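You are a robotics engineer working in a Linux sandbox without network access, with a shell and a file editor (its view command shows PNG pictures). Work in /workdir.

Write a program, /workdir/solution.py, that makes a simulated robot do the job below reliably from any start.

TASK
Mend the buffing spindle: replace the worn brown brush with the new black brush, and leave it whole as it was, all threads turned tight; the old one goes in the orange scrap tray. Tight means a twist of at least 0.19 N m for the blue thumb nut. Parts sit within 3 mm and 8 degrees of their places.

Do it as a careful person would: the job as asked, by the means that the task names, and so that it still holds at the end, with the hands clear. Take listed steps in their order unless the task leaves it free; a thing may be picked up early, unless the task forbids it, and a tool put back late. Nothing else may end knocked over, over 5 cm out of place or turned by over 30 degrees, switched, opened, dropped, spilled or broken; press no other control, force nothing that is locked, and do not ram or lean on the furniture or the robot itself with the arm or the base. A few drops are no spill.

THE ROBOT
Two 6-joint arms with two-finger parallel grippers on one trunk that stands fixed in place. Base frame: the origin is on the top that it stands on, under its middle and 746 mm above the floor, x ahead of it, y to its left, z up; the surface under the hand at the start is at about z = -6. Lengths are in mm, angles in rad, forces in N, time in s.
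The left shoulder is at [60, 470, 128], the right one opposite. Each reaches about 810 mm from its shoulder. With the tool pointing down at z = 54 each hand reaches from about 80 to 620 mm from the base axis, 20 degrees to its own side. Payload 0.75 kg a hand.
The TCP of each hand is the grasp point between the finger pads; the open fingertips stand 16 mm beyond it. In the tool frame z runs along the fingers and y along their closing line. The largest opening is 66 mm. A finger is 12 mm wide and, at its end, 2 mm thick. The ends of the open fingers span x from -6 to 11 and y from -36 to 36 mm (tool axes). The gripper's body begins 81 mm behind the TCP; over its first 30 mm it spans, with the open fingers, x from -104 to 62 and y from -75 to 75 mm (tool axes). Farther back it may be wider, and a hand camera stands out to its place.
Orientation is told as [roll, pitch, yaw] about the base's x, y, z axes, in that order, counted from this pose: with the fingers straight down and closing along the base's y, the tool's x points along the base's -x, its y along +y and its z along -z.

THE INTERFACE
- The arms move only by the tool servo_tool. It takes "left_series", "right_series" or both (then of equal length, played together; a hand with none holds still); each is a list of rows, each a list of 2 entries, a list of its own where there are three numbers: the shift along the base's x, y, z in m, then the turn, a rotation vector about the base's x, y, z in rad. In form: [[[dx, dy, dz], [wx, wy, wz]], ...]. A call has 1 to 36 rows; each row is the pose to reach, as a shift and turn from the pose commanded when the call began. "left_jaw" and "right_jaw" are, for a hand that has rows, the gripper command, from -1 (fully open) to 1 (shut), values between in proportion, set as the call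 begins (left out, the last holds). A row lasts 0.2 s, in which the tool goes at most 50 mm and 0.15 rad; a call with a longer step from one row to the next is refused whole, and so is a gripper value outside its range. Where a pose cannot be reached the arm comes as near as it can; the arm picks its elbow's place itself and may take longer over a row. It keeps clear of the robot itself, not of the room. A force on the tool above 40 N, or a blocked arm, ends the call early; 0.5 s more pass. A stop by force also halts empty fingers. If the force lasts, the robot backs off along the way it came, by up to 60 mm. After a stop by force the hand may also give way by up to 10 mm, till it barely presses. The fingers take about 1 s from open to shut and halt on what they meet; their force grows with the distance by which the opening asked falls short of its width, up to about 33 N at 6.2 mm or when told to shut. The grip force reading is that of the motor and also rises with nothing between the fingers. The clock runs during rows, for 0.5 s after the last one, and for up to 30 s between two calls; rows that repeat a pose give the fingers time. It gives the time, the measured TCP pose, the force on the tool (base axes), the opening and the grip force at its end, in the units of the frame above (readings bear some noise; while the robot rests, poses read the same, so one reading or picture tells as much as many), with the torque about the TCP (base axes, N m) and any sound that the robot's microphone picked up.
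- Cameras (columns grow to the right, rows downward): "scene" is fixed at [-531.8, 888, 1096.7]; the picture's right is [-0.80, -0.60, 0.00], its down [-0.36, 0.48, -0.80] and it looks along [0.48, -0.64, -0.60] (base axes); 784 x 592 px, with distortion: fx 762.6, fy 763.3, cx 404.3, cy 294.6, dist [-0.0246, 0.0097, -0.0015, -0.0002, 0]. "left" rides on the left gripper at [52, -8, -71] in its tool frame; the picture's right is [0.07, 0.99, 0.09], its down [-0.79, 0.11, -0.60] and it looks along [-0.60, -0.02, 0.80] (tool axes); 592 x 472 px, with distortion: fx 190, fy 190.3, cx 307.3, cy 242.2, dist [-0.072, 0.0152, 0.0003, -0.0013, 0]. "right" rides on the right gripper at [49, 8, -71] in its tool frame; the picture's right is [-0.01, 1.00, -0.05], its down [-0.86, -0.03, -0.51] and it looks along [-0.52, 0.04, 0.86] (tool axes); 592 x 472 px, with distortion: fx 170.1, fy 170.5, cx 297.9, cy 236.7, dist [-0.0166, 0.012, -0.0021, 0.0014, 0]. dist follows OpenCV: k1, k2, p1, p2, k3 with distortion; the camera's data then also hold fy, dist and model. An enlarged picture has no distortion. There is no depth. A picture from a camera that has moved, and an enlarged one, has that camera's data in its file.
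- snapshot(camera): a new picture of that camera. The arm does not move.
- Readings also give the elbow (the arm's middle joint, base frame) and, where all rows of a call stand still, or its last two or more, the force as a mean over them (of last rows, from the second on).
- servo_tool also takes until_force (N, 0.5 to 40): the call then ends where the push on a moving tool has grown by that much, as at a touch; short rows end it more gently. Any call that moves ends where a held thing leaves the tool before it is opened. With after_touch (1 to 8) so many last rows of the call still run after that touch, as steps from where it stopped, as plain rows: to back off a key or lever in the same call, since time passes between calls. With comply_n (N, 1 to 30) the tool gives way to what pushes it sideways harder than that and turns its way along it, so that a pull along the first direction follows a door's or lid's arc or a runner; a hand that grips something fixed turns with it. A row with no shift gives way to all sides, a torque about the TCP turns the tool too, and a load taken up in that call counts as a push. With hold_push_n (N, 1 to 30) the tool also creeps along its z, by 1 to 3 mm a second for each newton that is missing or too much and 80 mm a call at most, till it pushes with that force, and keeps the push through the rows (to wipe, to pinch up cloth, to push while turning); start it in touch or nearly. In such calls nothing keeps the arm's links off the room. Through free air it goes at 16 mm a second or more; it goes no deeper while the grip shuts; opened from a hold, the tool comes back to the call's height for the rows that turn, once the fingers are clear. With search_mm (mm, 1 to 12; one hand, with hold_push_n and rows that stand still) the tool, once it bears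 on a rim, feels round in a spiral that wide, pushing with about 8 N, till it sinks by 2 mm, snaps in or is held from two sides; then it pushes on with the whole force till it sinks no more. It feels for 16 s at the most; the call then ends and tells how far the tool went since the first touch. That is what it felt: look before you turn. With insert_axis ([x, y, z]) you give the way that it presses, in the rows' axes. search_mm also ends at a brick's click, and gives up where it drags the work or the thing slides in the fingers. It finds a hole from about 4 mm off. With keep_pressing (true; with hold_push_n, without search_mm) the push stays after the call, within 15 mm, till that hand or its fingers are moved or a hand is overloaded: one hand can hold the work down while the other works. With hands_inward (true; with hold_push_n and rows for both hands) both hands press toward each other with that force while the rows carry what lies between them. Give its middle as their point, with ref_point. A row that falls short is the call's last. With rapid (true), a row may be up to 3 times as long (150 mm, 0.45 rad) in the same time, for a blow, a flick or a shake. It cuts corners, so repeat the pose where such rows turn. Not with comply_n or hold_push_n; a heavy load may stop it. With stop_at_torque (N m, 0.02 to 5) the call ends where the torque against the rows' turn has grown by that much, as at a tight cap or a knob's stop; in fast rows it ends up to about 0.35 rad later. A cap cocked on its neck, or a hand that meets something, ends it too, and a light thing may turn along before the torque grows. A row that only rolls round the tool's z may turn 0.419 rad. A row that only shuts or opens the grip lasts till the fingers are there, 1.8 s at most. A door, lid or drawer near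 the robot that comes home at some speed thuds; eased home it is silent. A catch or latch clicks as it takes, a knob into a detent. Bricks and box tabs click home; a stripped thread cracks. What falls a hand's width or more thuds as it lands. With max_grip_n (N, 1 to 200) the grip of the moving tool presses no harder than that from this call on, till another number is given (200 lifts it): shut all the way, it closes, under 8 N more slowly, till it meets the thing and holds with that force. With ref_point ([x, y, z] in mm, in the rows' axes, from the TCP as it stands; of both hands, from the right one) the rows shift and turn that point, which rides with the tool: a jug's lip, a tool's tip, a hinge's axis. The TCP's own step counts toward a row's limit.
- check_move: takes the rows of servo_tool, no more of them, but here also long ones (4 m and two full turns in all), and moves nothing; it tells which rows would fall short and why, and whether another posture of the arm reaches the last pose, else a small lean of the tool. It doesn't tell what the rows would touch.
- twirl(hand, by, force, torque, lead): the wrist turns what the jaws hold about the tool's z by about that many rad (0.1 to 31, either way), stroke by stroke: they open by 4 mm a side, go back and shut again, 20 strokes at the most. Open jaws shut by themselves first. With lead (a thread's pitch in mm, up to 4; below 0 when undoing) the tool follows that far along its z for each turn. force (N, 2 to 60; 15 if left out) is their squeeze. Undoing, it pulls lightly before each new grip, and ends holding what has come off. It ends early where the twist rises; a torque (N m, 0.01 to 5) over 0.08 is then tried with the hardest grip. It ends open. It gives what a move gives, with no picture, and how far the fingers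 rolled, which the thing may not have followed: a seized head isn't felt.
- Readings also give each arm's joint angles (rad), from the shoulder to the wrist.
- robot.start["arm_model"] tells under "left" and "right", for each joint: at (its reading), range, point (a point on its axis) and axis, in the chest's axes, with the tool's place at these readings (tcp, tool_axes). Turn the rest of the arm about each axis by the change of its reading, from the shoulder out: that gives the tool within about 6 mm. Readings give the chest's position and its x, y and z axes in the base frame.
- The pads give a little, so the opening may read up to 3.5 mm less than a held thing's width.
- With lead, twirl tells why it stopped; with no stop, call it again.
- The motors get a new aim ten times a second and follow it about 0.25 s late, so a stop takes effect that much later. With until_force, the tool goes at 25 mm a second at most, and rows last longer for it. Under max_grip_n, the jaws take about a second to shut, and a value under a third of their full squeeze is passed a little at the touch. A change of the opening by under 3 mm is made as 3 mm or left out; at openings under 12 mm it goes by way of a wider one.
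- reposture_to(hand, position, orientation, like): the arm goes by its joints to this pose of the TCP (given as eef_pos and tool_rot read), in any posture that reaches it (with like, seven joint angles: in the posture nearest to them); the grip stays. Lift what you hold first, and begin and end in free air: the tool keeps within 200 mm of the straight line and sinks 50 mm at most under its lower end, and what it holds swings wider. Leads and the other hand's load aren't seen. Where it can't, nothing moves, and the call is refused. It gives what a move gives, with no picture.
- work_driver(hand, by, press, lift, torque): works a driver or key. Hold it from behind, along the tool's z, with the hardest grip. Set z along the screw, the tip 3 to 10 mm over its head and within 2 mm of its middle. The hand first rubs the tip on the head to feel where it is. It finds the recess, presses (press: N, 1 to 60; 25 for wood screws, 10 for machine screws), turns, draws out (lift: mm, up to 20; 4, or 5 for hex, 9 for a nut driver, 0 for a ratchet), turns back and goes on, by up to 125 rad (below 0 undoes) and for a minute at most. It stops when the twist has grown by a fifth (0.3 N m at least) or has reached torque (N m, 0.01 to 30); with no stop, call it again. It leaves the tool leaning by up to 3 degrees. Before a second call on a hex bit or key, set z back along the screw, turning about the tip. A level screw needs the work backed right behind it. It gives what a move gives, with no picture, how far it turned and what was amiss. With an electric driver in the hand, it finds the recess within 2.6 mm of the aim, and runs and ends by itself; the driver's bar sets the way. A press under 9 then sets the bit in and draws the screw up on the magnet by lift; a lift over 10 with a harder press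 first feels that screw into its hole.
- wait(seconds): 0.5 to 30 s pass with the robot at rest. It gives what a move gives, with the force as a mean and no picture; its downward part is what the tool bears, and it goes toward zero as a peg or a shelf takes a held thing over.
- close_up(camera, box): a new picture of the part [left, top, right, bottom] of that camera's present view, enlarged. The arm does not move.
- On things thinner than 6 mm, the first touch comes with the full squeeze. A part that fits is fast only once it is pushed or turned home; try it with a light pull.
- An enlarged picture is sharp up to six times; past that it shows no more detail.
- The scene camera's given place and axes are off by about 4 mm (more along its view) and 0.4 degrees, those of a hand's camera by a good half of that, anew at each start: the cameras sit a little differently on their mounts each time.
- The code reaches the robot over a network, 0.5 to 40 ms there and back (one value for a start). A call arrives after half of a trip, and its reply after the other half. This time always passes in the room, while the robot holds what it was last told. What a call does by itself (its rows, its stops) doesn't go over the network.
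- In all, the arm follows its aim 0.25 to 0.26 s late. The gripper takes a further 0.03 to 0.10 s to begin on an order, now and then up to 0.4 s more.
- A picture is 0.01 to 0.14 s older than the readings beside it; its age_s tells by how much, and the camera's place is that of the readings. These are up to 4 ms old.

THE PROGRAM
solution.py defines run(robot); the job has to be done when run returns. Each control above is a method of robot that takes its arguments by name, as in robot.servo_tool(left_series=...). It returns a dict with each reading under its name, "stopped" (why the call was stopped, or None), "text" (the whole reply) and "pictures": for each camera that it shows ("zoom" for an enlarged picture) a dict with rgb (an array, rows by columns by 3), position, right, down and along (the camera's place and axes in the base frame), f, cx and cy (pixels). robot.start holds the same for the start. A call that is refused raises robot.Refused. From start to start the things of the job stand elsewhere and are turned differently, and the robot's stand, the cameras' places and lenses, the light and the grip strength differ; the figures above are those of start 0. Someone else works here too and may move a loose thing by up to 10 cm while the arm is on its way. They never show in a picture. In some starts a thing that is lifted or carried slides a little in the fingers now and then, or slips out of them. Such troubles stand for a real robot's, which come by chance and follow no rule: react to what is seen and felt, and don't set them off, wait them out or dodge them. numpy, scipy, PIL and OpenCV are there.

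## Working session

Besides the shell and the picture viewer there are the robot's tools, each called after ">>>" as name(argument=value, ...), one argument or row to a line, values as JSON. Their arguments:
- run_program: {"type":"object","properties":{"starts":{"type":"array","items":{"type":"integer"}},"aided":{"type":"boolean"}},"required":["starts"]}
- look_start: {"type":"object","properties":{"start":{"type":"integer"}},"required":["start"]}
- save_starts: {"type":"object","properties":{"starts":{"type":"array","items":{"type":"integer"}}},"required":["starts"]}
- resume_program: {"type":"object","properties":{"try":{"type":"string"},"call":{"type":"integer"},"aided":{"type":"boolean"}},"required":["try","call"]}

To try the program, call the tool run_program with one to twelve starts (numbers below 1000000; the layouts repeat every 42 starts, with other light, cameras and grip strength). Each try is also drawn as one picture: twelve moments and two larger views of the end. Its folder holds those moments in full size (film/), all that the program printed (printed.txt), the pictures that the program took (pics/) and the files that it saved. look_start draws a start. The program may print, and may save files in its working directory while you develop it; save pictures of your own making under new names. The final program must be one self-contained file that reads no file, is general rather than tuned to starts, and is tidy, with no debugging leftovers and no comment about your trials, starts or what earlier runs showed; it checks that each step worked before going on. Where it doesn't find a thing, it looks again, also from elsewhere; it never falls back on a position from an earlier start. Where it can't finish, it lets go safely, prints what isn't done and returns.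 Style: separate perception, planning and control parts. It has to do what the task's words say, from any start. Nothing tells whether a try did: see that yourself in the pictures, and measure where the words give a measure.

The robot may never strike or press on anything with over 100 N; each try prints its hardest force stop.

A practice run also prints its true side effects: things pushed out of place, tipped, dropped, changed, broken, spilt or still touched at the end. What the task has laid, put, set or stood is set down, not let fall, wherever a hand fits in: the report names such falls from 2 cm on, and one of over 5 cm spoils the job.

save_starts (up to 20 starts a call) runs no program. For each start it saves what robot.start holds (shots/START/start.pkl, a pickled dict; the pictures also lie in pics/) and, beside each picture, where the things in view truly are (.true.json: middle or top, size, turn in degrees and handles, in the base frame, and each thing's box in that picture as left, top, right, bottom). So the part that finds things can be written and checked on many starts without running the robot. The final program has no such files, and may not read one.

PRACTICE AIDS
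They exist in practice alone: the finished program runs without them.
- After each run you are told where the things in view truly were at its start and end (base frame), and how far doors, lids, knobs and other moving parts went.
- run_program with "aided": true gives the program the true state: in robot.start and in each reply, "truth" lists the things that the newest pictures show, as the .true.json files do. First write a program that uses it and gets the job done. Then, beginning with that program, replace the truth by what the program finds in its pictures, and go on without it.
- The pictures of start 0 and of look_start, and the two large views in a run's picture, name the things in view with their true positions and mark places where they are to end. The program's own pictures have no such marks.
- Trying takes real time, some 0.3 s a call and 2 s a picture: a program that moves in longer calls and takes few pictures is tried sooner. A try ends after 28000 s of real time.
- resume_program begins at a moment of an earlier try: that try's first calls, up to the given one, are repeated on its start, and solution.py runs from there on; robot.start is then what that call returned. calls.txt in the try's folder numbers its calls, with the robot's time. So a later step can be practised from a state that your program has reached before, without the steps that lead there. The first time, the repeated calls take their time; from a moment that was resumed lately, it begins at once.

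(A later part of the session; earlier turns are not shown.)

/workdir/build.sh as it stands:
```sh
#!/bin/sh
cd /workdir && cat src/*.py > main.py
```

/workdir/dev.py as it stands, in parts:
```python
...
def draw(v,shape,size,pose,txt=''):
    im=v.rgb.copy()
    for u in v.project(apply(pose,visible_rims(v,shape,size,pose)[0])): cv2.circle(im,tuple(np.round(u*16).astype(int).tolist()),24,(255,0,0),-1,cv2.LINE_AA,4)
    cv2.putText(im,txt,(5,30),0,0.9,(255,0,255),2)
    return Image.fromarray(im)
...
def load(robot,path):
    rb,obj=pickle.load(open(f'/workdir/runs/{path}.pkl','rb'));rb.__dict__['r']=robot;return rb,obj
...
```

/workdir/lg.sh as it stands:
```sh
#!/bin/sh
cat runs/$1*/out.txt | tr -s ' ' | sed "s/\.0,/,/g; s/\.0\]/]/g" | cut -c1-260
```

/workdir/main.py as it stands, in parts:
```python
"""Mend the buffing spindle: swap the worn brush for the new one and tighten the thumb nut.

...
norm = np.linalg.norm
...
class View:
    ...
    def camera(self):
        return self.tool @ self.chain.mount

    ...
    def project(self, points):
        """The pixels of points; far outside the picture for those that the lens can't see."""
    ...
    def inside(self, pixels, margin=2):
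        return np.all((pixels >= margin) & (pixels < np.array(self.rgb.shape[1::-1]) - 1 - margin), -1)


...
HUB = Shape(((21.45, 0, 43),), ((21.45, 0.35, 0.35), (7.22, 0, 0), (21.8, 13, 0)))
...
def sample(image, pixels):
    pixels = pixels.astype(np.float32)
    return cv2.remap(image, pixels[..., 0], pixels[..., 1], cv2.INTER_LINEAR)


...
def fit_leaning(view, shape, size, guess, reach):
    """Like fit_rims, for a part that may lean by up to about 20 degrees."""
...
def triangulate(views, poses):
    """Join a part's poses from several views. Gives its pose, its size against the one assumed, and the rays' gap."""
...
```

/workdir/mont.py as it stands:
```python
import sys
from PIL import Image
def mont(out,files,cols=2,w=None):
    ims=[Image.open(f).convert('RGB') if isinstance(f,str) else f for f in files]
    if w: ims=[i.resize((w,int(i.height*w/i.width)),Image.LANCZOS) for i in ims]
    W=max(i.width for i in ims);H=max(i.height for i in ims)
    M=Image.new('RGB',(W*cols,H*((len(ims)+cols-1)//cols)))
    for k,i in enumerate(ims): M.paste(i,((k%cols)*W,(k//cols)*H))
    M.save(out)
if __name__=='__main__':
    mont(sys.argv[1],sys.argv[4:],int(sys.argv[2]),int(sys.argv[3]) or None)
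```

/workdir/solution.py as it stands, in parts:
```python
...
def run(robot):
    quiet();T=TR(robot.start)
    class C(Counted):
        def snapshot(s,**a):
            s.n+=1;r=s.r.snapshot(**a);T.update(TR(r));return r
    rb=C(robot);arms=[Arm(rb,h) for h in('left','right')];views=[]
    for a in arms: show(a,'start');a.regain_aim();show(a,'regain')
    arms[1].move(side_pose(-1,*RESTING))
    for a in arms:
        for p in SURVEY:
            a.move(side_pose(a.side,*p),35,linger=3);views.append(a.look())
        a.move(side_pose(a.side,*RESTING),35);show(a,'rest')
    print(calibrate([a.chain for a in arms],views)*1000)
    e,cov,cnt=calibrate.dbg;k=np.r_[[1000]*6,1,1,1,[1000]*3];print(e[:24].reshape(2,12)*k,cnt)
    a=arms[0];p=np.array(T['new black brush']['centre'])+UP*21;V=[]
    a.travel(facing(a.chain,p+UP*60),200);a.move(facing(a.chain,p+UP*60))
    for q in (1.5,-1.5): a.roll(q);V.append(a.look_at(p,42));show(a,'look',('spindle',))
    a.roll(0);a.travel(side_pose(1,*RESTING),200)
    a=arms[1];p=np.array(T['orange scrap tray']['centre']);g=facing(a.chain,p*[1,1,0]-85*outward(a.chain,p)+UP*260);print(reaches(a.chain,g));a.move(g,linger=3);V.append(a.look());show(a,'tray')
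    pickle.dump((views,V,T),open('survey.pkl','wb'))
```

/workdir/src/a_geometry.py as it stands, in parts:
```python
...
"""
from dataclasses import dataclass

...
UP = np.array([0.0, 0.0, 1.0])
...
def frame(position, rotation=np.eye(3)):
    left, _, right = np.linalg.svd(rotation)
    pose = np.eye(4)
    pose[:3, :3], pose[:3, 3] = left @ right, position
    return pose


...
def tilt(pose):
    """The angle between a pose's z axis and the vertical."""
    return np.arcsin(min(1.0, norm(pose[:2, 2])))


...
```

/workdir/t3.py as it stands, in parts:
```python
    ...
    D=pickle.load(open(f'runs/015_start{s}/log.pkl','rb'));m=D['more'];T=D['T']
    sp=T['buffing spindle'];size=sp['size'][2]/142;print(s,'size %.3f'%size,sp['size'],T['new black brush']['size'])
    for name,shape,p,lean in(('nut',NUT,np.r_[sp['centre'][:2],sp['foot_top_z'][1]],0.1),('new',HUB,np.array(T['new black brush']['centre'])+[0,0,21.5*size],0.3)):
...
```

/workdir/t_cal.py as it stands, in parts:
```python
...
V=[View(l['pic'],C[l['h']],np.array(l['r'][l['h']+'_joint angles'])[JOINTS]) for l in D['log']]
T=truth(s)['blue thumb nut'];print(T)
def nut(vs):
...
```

```bash
cd /workdir; ./lg.sh 021_start14; for s in 32 41 39 7 38 6 12 25 0 10 16; do ./lg.sh 021_start$s/../021_start$s | sed -n '6,7p;12p' | cut -c1-150; done
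```

```text
start 0.0 [315.9 156.7 249.5] tilt [-0.5 0.5] q6 0.88 lag [ 0 9 -12 1 16 -1] F [ 0.2 -0.3 -0.1] Mz -0.02 w 65.9 0.1 
regain 0.8 [316.5 156.6 244.2] tilt [-0.5 0.6] q6 0.88 lag [-1 9 5 1 -1 1] F [ 2.7 -2.9 3.6] Mz 0.03 w 65.9 0.1 
start 0.0 [276.3 -81.2 272.5] tilt [-0.5 -0.8] q6 1.06 lag [ 1 14 -21 0 23 1] F [-0.1 0.2 -0.6] Mz 0.0 w 65.9 0.0 
regain 1.5 [277.3 -80.1 265.9] tilt [-0.5 -1. ] q6 1.06 lag [ 1 14 1 -1 3 0] F [3.4 5.5 3.9] Mz 0.03 w 65.9 0.2 
rest 53.8 [241.2 373.1 297. ] tilt [ 0.7 -0.7] q6 -0.01 lag [-16 13 -2 -1 1 -19] F [ 4.4 -3.1 3.8] Mz 0.02 w 65.9 0.1 
rest 103.9 [ 242.2 -370.2 292.8] tilt [1.1 0.5] q6 0.01 lag [ 0 13 8 -2 -11 -6] F [4.9 3. 4. ] Mz 0.02 w 65.9 0.1 
[2.2 2.2]
[[-19.7 1.4 2.3 42.2 15.9 0.1 0.4 1. -0.9 -1. 2.4 1.7]
 [-13.3 -7.6 13.1 49.6 -19.5 -31. 0.3 -1.2 -2.5 4.3 3. 1.9]] [185 189 123 114 104 70 177 95 151 117 160 45 101 126 171 162 73 158 123 224 51 56]
look 116.5 [375.5 348.6 102.1] tilt [-0. 0.] q6 1.49 lag [ -2 15 7 0 -3 -10] F [ 3.8 -1.4 -0.7] Mz 0.05 w 65.9 0.1 ('pindle', [367, 66, 68], -125, 0)
look 118.7 [374. 348.6 102.1] tilt [-0.4 0.1] q6 -1.49 lag [-1 14 8 0 2 5] F [-0.3 0.6 -2.4] Mz 0.03 w 65.9 0.1 ('pindle', [367, 66, 68], -125, 0)
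True
tray 126.4 [ 286.8 -192.7 255.9] tilt [-1. -0.9] q6 0.04 lag [-5 -6 27 2 -3 1] F [-4.5 -6.4 -4. ] Mz 0.01 w 65.9 0.2 
rest 103.0 [ 239.4 -370.7 295.6] tilt [0.9 0.6] q6 0.01 lag [-1 9 2 -2 0 -3] F [3.6 2.1 3.4] Mz 0.0 w 66.0 0.0 
[2. 2.2]
True
rest 103.7 [ 240.7 -368. 296. ] tilt [1. 0.8] q6 0.01 lag [11 13 1 0 -6 3] F [4.2 2.4 2.6] Mz -0.02 w 66.1 0.1 
[1.9 2. ]
True
rest 103.6 [ 240.2 -371.2 292.5] tilt [0.9 0.3] q6 0.00 lag [-2 9 9 -2 -7 -4] F [3. 3.5 2.7] Mz 0.04 w 66.0 0.2 
[2. 2.1]
True
rest 104.8 [ 239.6 -369.9 293.3] tilt [0.8 0.6] q6 0.01 lag [ 3 7 7 -2 -3 -2] F [4. 2.6 3.1] Mz -0.03 w 65.9 0.0 
[1.9 2. ]
True
rest 104.5 [ 239.7 -368.1 292.5] tilt [0.7 0.4] q6 0.02 lag [ 11 11 6 -2 -10 7] F [1.6 2.4 2.4] Mz 0.02 w 66.0 0.0 
[1.9 1.9]
True
rest 104.5 [ 240.3 -369. 296.8] tilt [1.1 0.6] q6 0.01 lag [ 4 14 -2 -3 -1 -3] F [3.1 2.9 4.1] Mz -0.01 w 65.9 0.1 
[2.2 2.1]
True
rest 105.3 [ 243.3 -370. 294.3] tilt [1.1 0.7] q6 0.00 lag [ -9 18 3 4 -11 -10] F [5.1 2.5 4. ] Mz 0.06 w 66.0 0.0 
[1.9 2.1]
True
rest 102.8 [ 241.6 -370.2 294.7] tilt [0.6 0.6] q6 -0.00 lag [ -3 17 -4 -3 1 -10] F [4. 2.3 3.3] Mz 0.01 w 66.0 0.0 
[1.8 2. ]
True
rest 104.0 [ 238.9 -368.5 295.9] tilt [0.8 0.4] q6 0.02 lag [ 9 10 -7 -5 6 4] F [4.1 3. 3.7] Mz 0.05 w 66.0 0.1 
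[1.9 2. ]
True
rest 104.8 [ 239. -368.6 294.8] tilt [1.1 0.6] q6 0.02 lag [11 10 4 0 -2 7] F [3.5 3.1 3.8] Mz 0.01 w 65.9 0.0 
[2.1 2.3]
True
rest 104.1 [ 241.9 -370.8 296.2] tilt [1.2 0.9] q6 -0.01 lag [ -4 11 -1 -2 -3 -10] F [3.4 1.8 4.3] Mz 0.03 w 66.0 0.0 
[2. 2.2]
True
```

```bash
cd /workdir && cat > t9.py <<'E'
from dev import *
import glob
np.set_printoptions(precision=2)
G=np.mgrid[100:460:8,-400:400:8,:1].reshape(3,-1).T.astype(float)
def bench(v):
    px=v.project(G);c=sample(v.rgb,px[v.inside(px)][None])[0].astype(float);l=c.sum(1)
    return np.median(c[l>0.6*np.percentile(l,85)],0)
S={}
for d in sorted(glob.glob('runs/021_*')):
    views,V,T=pickle.load(open(d+'/survey.pkl','rb'));C={}
    def ring(name,r,dz):
        a=np.linspace(0,6.28,24);return np.array(T[name]['centre'])+np.c_[r*np.cos(a),r*np.sin(a),0*a+dz]
    P=dict(nut=ring('blue thumb nut',9,8),red=ring('buffing spindle',55,-58),brown=ring('worn brown brush',36,8),hub=ring('new black brush',13,21),black=ring('new black brush',36,8),tray=ring('orange scrap tray',40,0))
    B=[]
    for v in views:
        b=bench(v);B.append(b)
        for k,p in P.items():
            if k in('red','brown','black'): p=p[np.argsort(norm(p-v.camera[:3,3],axis=1))[:6]]
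            px=v.project(p)
            if v.inside(px).all():
                c=np.log((np.median(sample(v.rgb,px[None])[0],0)+8.)/(b+8))
                if c.max()>-1.1 or k=='black': C.setdefault(k,[]).append([c[0]-c[1],c[2]-c[1],c.max()])
    print(d[-7:],np.median(B[:11],0),np.median(B[11:],0),' '.join('%s%s'%(k[:3],np.median(C[k],0)) for k in P).replace('  ',' ').replace('0.','.'))
E
python t9.py; python - <<'E'
import sys;sys.path.insert(0,'/workdir')
from dev import *
import glob
ims=[]
for d in sorted(glob.glob('runs/021_*')):
    views,V,T=pickle.load(open(d+'/survey.pkl','rb'));ims.append(Image.fromarray(V[2].rgb))
mont('v/m.jpg',ims,4,400)
E
```

```text
_start0 [143. 153. 148.] [108. 130. 129.] nut[-.32 .54 .29] red[.54 .09 .06] bro[ .15 -.07 -.47] hub[ .17 -.15 .44] bla[ .04 .09 -1.19] tra[ .36 -.28 .18]
start10 [144. 157. 132.] [145. 160. 155.] nut[-.36 .61 .32] red[ .6  .05 -.16] bro[ .2 -.12 -.52] hub[ .2 -.23 .41] bla[ .07 .08 -1.24] tra[ .48 -.38 .47]
start12 [177. 208. 188.] [173. 182. 174.] nut[-.41 .7  .18] red[ .54 .03 -.28] bro[ .21 -.1 -.74] hub[ .23 -.21 .26] bla[ .08 .1 -1.43] tra[ .44 -.34 .22]
start14 [209.5 221.  202. ] [181. 200. 188.] nut[-.48 .52 .09] red[ .57 .12 -.26] bro[ .17 -.08 -.65] hub[ .16 -.18 .04] bla[ .06 .05 -1.48] tra[ .44 -.31 .26]
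start16 [139. 156. 146.] [156. 172. 170.] nut[-.26 .59 .2 ] red[ .6 -.06 -.28] bro[ .21 -.14 -.75] hub[ .22 -.26 .35] bla[ .09 .06 -1.26] tra[ .48 -.36 .46]
start25 [227. 252. 247.] [175. 189. 192.] nut[-.44 .57 .12] red[ .56 .05 -.29] bro[ .18 -.11 -.83] hub[ .12 -.2  .14] bla[ .06 .08 -1.41] tra[ .44 -.38 .18]
start32 [188. 200. 196.] [191. 208. 182.] nut[-.23 .53 .04] red[ .54 .02 -.22] bro[ .18 -.12 -.69] hub[ .17 -.2  .13] bla[ .06 .08 -1.56] tra[ .39 -.41 .03]
start38 [205.  201.  196.5] [160. 171. 170.] nut[-.43 .66 .15] red[ .66 -.04 -.35] bro[ .19 -.15 -.65] hub[ .15 -.23 .21] bla[ .05 .06 -1.38] tra[ .43 -.29 .23]
start39 [158. 161. 150.] [145. 152. 133.] nut[-.41 .54 .27] red[ .56 .07 -.09] bro[ .16 -.11 -.51] hub[ .14 -.2  .38] bla[ .05 .1 -1.24] tra[ .4 -.37 .24]
start41 [145. 170. 157.] [179. 198. 183.] nut[-.31 .56 .19] red[ .63 .1 -.17] bro[ .19 -.1 -.65] hub[ .2 -.19 .11] bla[ .07 .06 -1.46] tra[ .48 -.37 .27]
_start6 [160. 180. 165.] [174. 184. 169.] nut[-.35 .55 .21] red[ .76 .01 -.58] bro[ .19 -.13 -.71] hub[ .2 -.26 .32] bla[ .07 .03 -1.4 ] tra[ .42 -.4  .34]
_start7 [195. 203. 174.] [192. 187. 166.] nut[-.44 .63 .17] red[ .59 -.01 -.24] bro[ .18 -.13 -.65] hub[ .18 -.22 .18] bla[ .05 .05 -1.4 ] tra[ .45 -.6  .17]
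```

View /workdir/v/m.jpg

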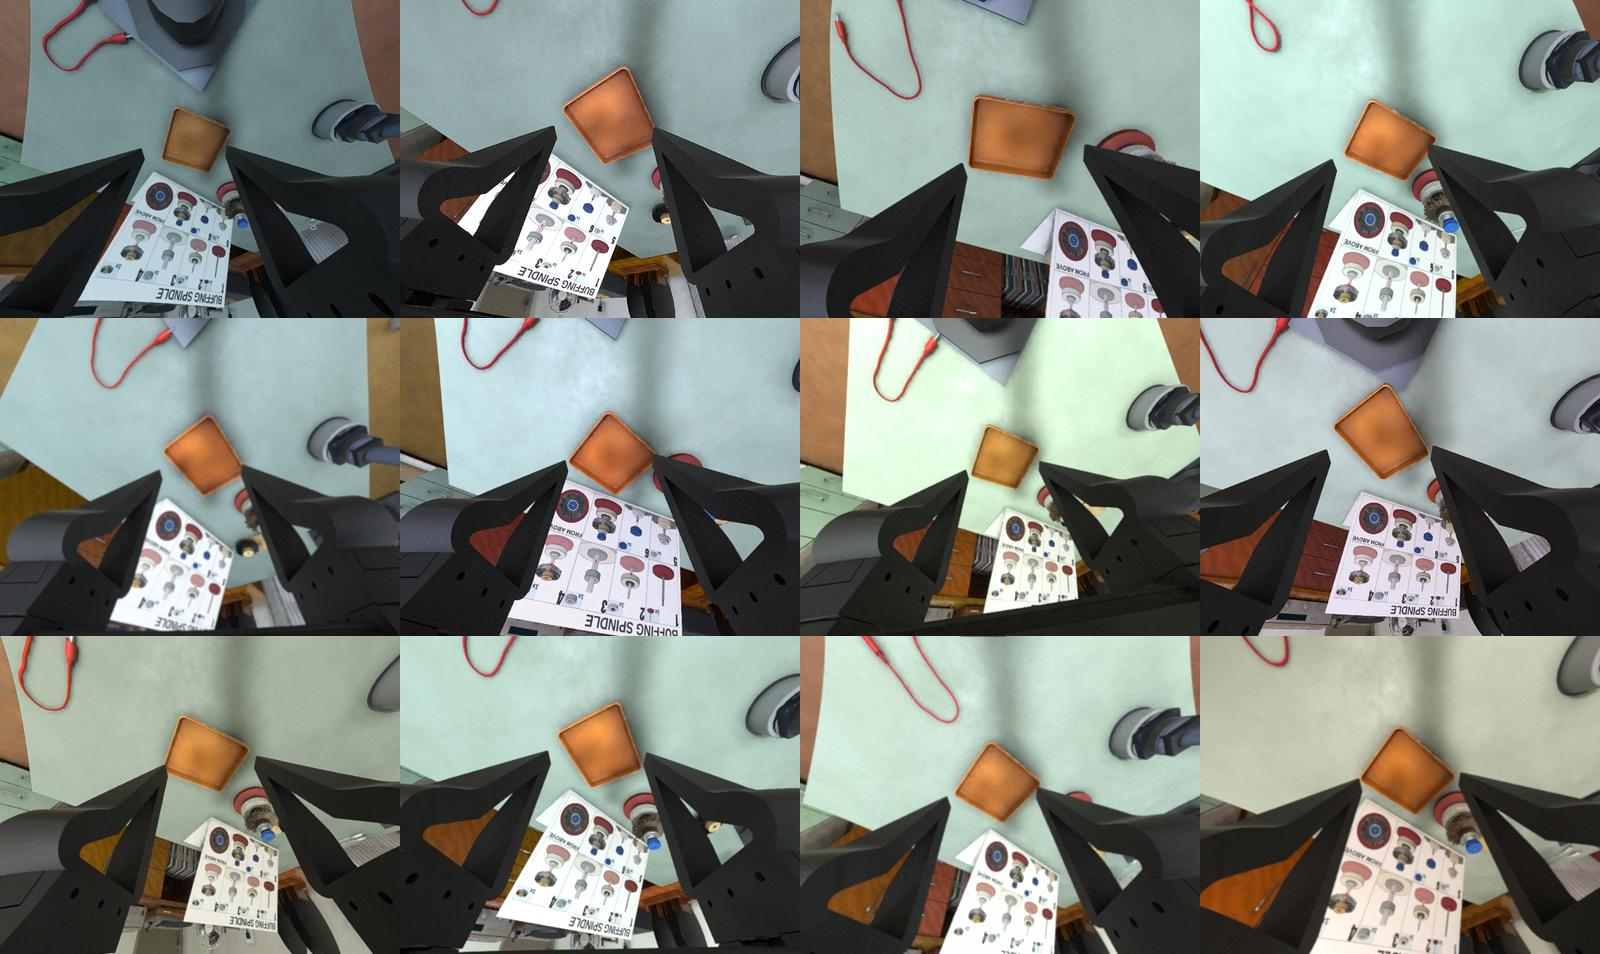

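```bash
cd /workdir && cat > src/d_colours.py <<'E'


CELL = 2.5
GRID = np.moveaxis(np.mgrid[40:580:CELL, -500:500:CELL, :1], 0, -1)[:, :, 0]  # the bench, cell by cell
WORK_AREA = (GRID[..., 0] > 100) & (GRID[..., 0] < 475) & (np.abs(GRID[..., 1]) < 420)


@lru_cache(32)
def colours(view):
    """Masks of the colours that matter. The bench's own colour gives the white balance."""
    pixels = view.project(GRID[WORK_AREA][::11])
    bench = sample(view.rgb, pixels[view.inside(pixels)][None])[0].astype(float)
    bench = np.median(bench[bench.sum(1) >= 0.6 * np.percentile(bench.sum(1), 85)], 0)
    logs = np.log((cv2.GaussianBlur(view.rgb, (0, 0), 0.8) + 8.0) / (bench + 8))
    red, blue, light = logs[..., 0] - logs[..., 1], logs[..., 2] - logs[..., 1], logs.max(2)
    return {"bench": (np.abs(red) < 0.07) & (np.abs(blue) < 0.08) & (light > -0.6) & (light < 0.3),
            "blue": (blue - red > 0.45) & (blue > 0.25),
            "red": (red > 0.33) & (blue > -0.3 * red),
            "orange": (red > 0.28) & (blue < -0.3 * red) & (light > -0.9),
            "tan": (red > 0.03) & (red < 0.32) & (blue < -0.08) & (light > -0.4),
            "brown": (red > 0.1) & (red < 0.33) & (blue < -0.01) & (light < -0.15),
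            "black": (light < -0.85) & (red - blue < 0.2),
            "busy": ndimage.morphological_gradient(light, 5) > 0.15}


def from_above(views, colour, height):
    """For each cell at a height, the share of the views that show a colour there."""
    votes, voters = 0.0, 0.3
    for view in views:
        pixels = view.project(GRID + height * UP)
        votes = votes + sample(colours(view)[colour].astype(np.float32), pixels)
        voters = voters + view.inside(pixels)
    return votes / voters


def ring_mean(image, inner, outer):
    half = int(outer / CELL)
    radius = CELL * norm(np.mgrid[-half:half + 1, -half:half + 1], axis=0)
    ring = (radius >= inner) & (radius <= outer)
    return cv2.filter2D(image, -1, ring / ring.sum(), borderType=cv2.BORDER_CONSTANT)


def spot_marks(views, marks, level, area, count=1):
    """The likeliest places of a thing that stands at a level, from its coloured rings (colour, height, radii)."""
    score = area.astype(float)
    for colour, height, inner, outer in marks:
        score *= np.maximum(0, ring_mean(from_above(views, colour, level + height), inner, outer)) ** (1 / len(marks))
    score, places = cv2.GaussianBlur(score, (0, 0), 1.5), []
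    while len(places) < count and score.max() > 0.08:
        places.append(GRID[np.unravel_index(score.argmax(), score.shape)])
        spot_marks.dbg.append(round(score.max(),2))
        score[norm(GRID - places[-1], axis=2) < 40] = 0
    return [place + level * UP for place in places]
spot_marks.dbg=[]


def free_room(views, level):
    """For each cell, its distance from the nearest thing on the bench."""
    bare = from_above(views, "bench", level) / (1.05 - from_above(views, "black", level))
    return CELL * ndimage.distance_transform_edt(cv2.GaussianBlur(bare, (0, 0), 1) > 0.45)
E
sed -i 's/^from dataclasses import dataclass/from dataclasses import dataclass\nfrom functools import lru_cache/' src/a_geometry.py; ./build.sh; cat > t9.py <<'E'
from dev import *
import glob
M=dict(spindle=(('red',10,46,60),),nutsp=(('red',10,46,60),('blue',140,0,16)),new=(('tan',46,8,20),('black',34,26,44)),tray=(('orange',22,0,88),))
N=dict(spindle='buffing spindle',nutsp='buffing spindle',new='new black brush',tray='orange scrap tray')
ims=[];hub=[]
for d in sorted(glob.glob('runs/021_*')):
    views,V,T=pickle.load(open(d+'/survey.pkl','rb'));out=[];t0=time.time()
    for k in M:
        spot_marks.dbg.clear();p=spot_marks(views,M[k],-5,WORK_AREA,2);out.append('%s %s %s'%(k,(p[0]-T[N[k]]['centre'])[:2].astype(int),np.array(spot_marks.dbg)*100))
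        if k=='new': nb=p[0]
    p=spot_marks(V[2:],M['tray'],-5,WORK_AREA);out.append(str((p[0]-T[N['tray']]['centre'])[:2].astype(int)))
    f=free_room(views,-5);ims.append(Image.fromarray(np.uint8(np.where(f>0,60+np.minimum(f*2,195),0))[::-1,::-1]))
    size=T['buffing spindle']['size'][2]/142;t1=time.time()
    F=[fit_leaning(v,HUB,size,frame(nb+UP*48),18) for v in V[:2]];pose,k,gap=triangulate(V[:2],[f[0] for f in F])
    print(d[-7:],*out,'| hub',np.array([f[1] for f in F])*100,np.degrees([tilt(f[0]) for f in F]+[tilt(pose)]),T[N['new']]['tilt'],'%.3f %.1f'%(k,gap),'%.1f %.1f'%(t1-t0,time.time()-t1))
    if T[N['new']]['tilt']>5: hub.append(draw(V[0],HUB,size,F[0][0]).resize((270,216)))
mont('v/m.jpg',ims+hub,4)
E
python t9.py | tr -s ' '
```

```text
_start0 spindle [0 2] [48. 16.] nutsp [-2 2] [56. 10.] new [0 1] [74. 37.] tray [3 5] [67. 57.] [1 3] | hub [91.2 91.8] [0.3 2.4 1.2] 1 0.994 0.6 1.9 0.4
start10 spindle [1 1] [40. 12.] nutsp [1 1] [49.] new [4 0] [68. 40.] tray [ 5 -1] [74. 65.] [2 1] | hub [91.8 93. ] [1.3 1. 0.2] 0 1.009 0.3 2.0 0.4
start12 spindle [-1 2] [40. 13.] nutsp [-1 2] [52.] new [-3 3] [76. 43.] tray [ 1 -1] [63. 56.] [1 1] | hub [87.1 92.3] [1.6 0.8 0.4] 0 1.005 0.9 2.0 0.3
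start14 spindle [-2 1] [49. 19.] nutsp [-2 1] [58. 10.] new [-2 0] [64. 42.] tray [2 2] [67. 56.] [2 4] | hub [89.1 97.4] [15.8 10.9 13.3] 14 1.007 0.2 1.9 1.3
start16 spindle [-5 0] [45. 20.] nutsp [-8 0] [47. 10.] new [-7 1] [71. 45.] tray [-4 2] [70. 60.] [-4 2] | hub [88.9 91.9] [1.4 1.3 0.2] 0 1.003 0.6 1.8 0.3
start25 spindle [3 5] [42. 14.] nutsp [3 5] [54.] new [4 6] [69. 47.] tray [7 4] [66. 56.] [7 7] | hub [91.8 93.4] [1.8 0.6 1. ] 1 1.005 0.3 1.9 0.3
start32 spindle [-2 5] [46. 14.] nutsp [-2 5] [57.] new [0 2] [67. 43.] tray [2 4] [68. 56.] [2 7] | hub [86.9 90. ] [18.1 17.8 17.9] 17 1.000 1.4 1.8 2.2
start38 spindle [3 2] [45. 18.] nutsp [3 2] [55. 9.] new [6 4] [66. 44.] tray [2 1] [57. 50.] [9 6] | hub [91.9 93. ] [0.9 1.5 0.6] 1 1.006 0.5 1.7 0.3
start39 spindle [ 1 -3] [49. 17.] nutsp [ 1 -3] [61.] new [ 3 -2] [71. 42.] tray [0 4] [64. 56.] [0 4] | hub [92.9 94.1] [1.3 1.3 0.7] 1 0.991 1.4 1.8 0.3
start41 spindle [-3 -1] [47. 21.] nutsp [-3 -1] [57. 9.] new [-6 -2] [71. 51.] tray [-2 -2] [67. 54.] [-2 -2] | hub [100. 88.6] [11. 15.7 13.2] 14 1.019 0.8 1.8 1.1
_start6 spindle [0 0] [48. 18.] nutsp [0 0] [54. 10.] new [1 0] [72. 50.] tray [ 3 -1] [74. 61.] [3 1] | hub [93. 91.2] [1.7 1.7 1. ] 1 1.004 1.2 1.8 0.3
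_start7 spindle [-1 0] [49. 17.] nutsp [-1 0] [58. 9.] new [1 3] [70. 44.] tray [4 0] [79. 67.] [2 4] | hub [89.9 93.5] [1.4 1.9 1.1] 1 0.996 0.5 1.9 0.3
```

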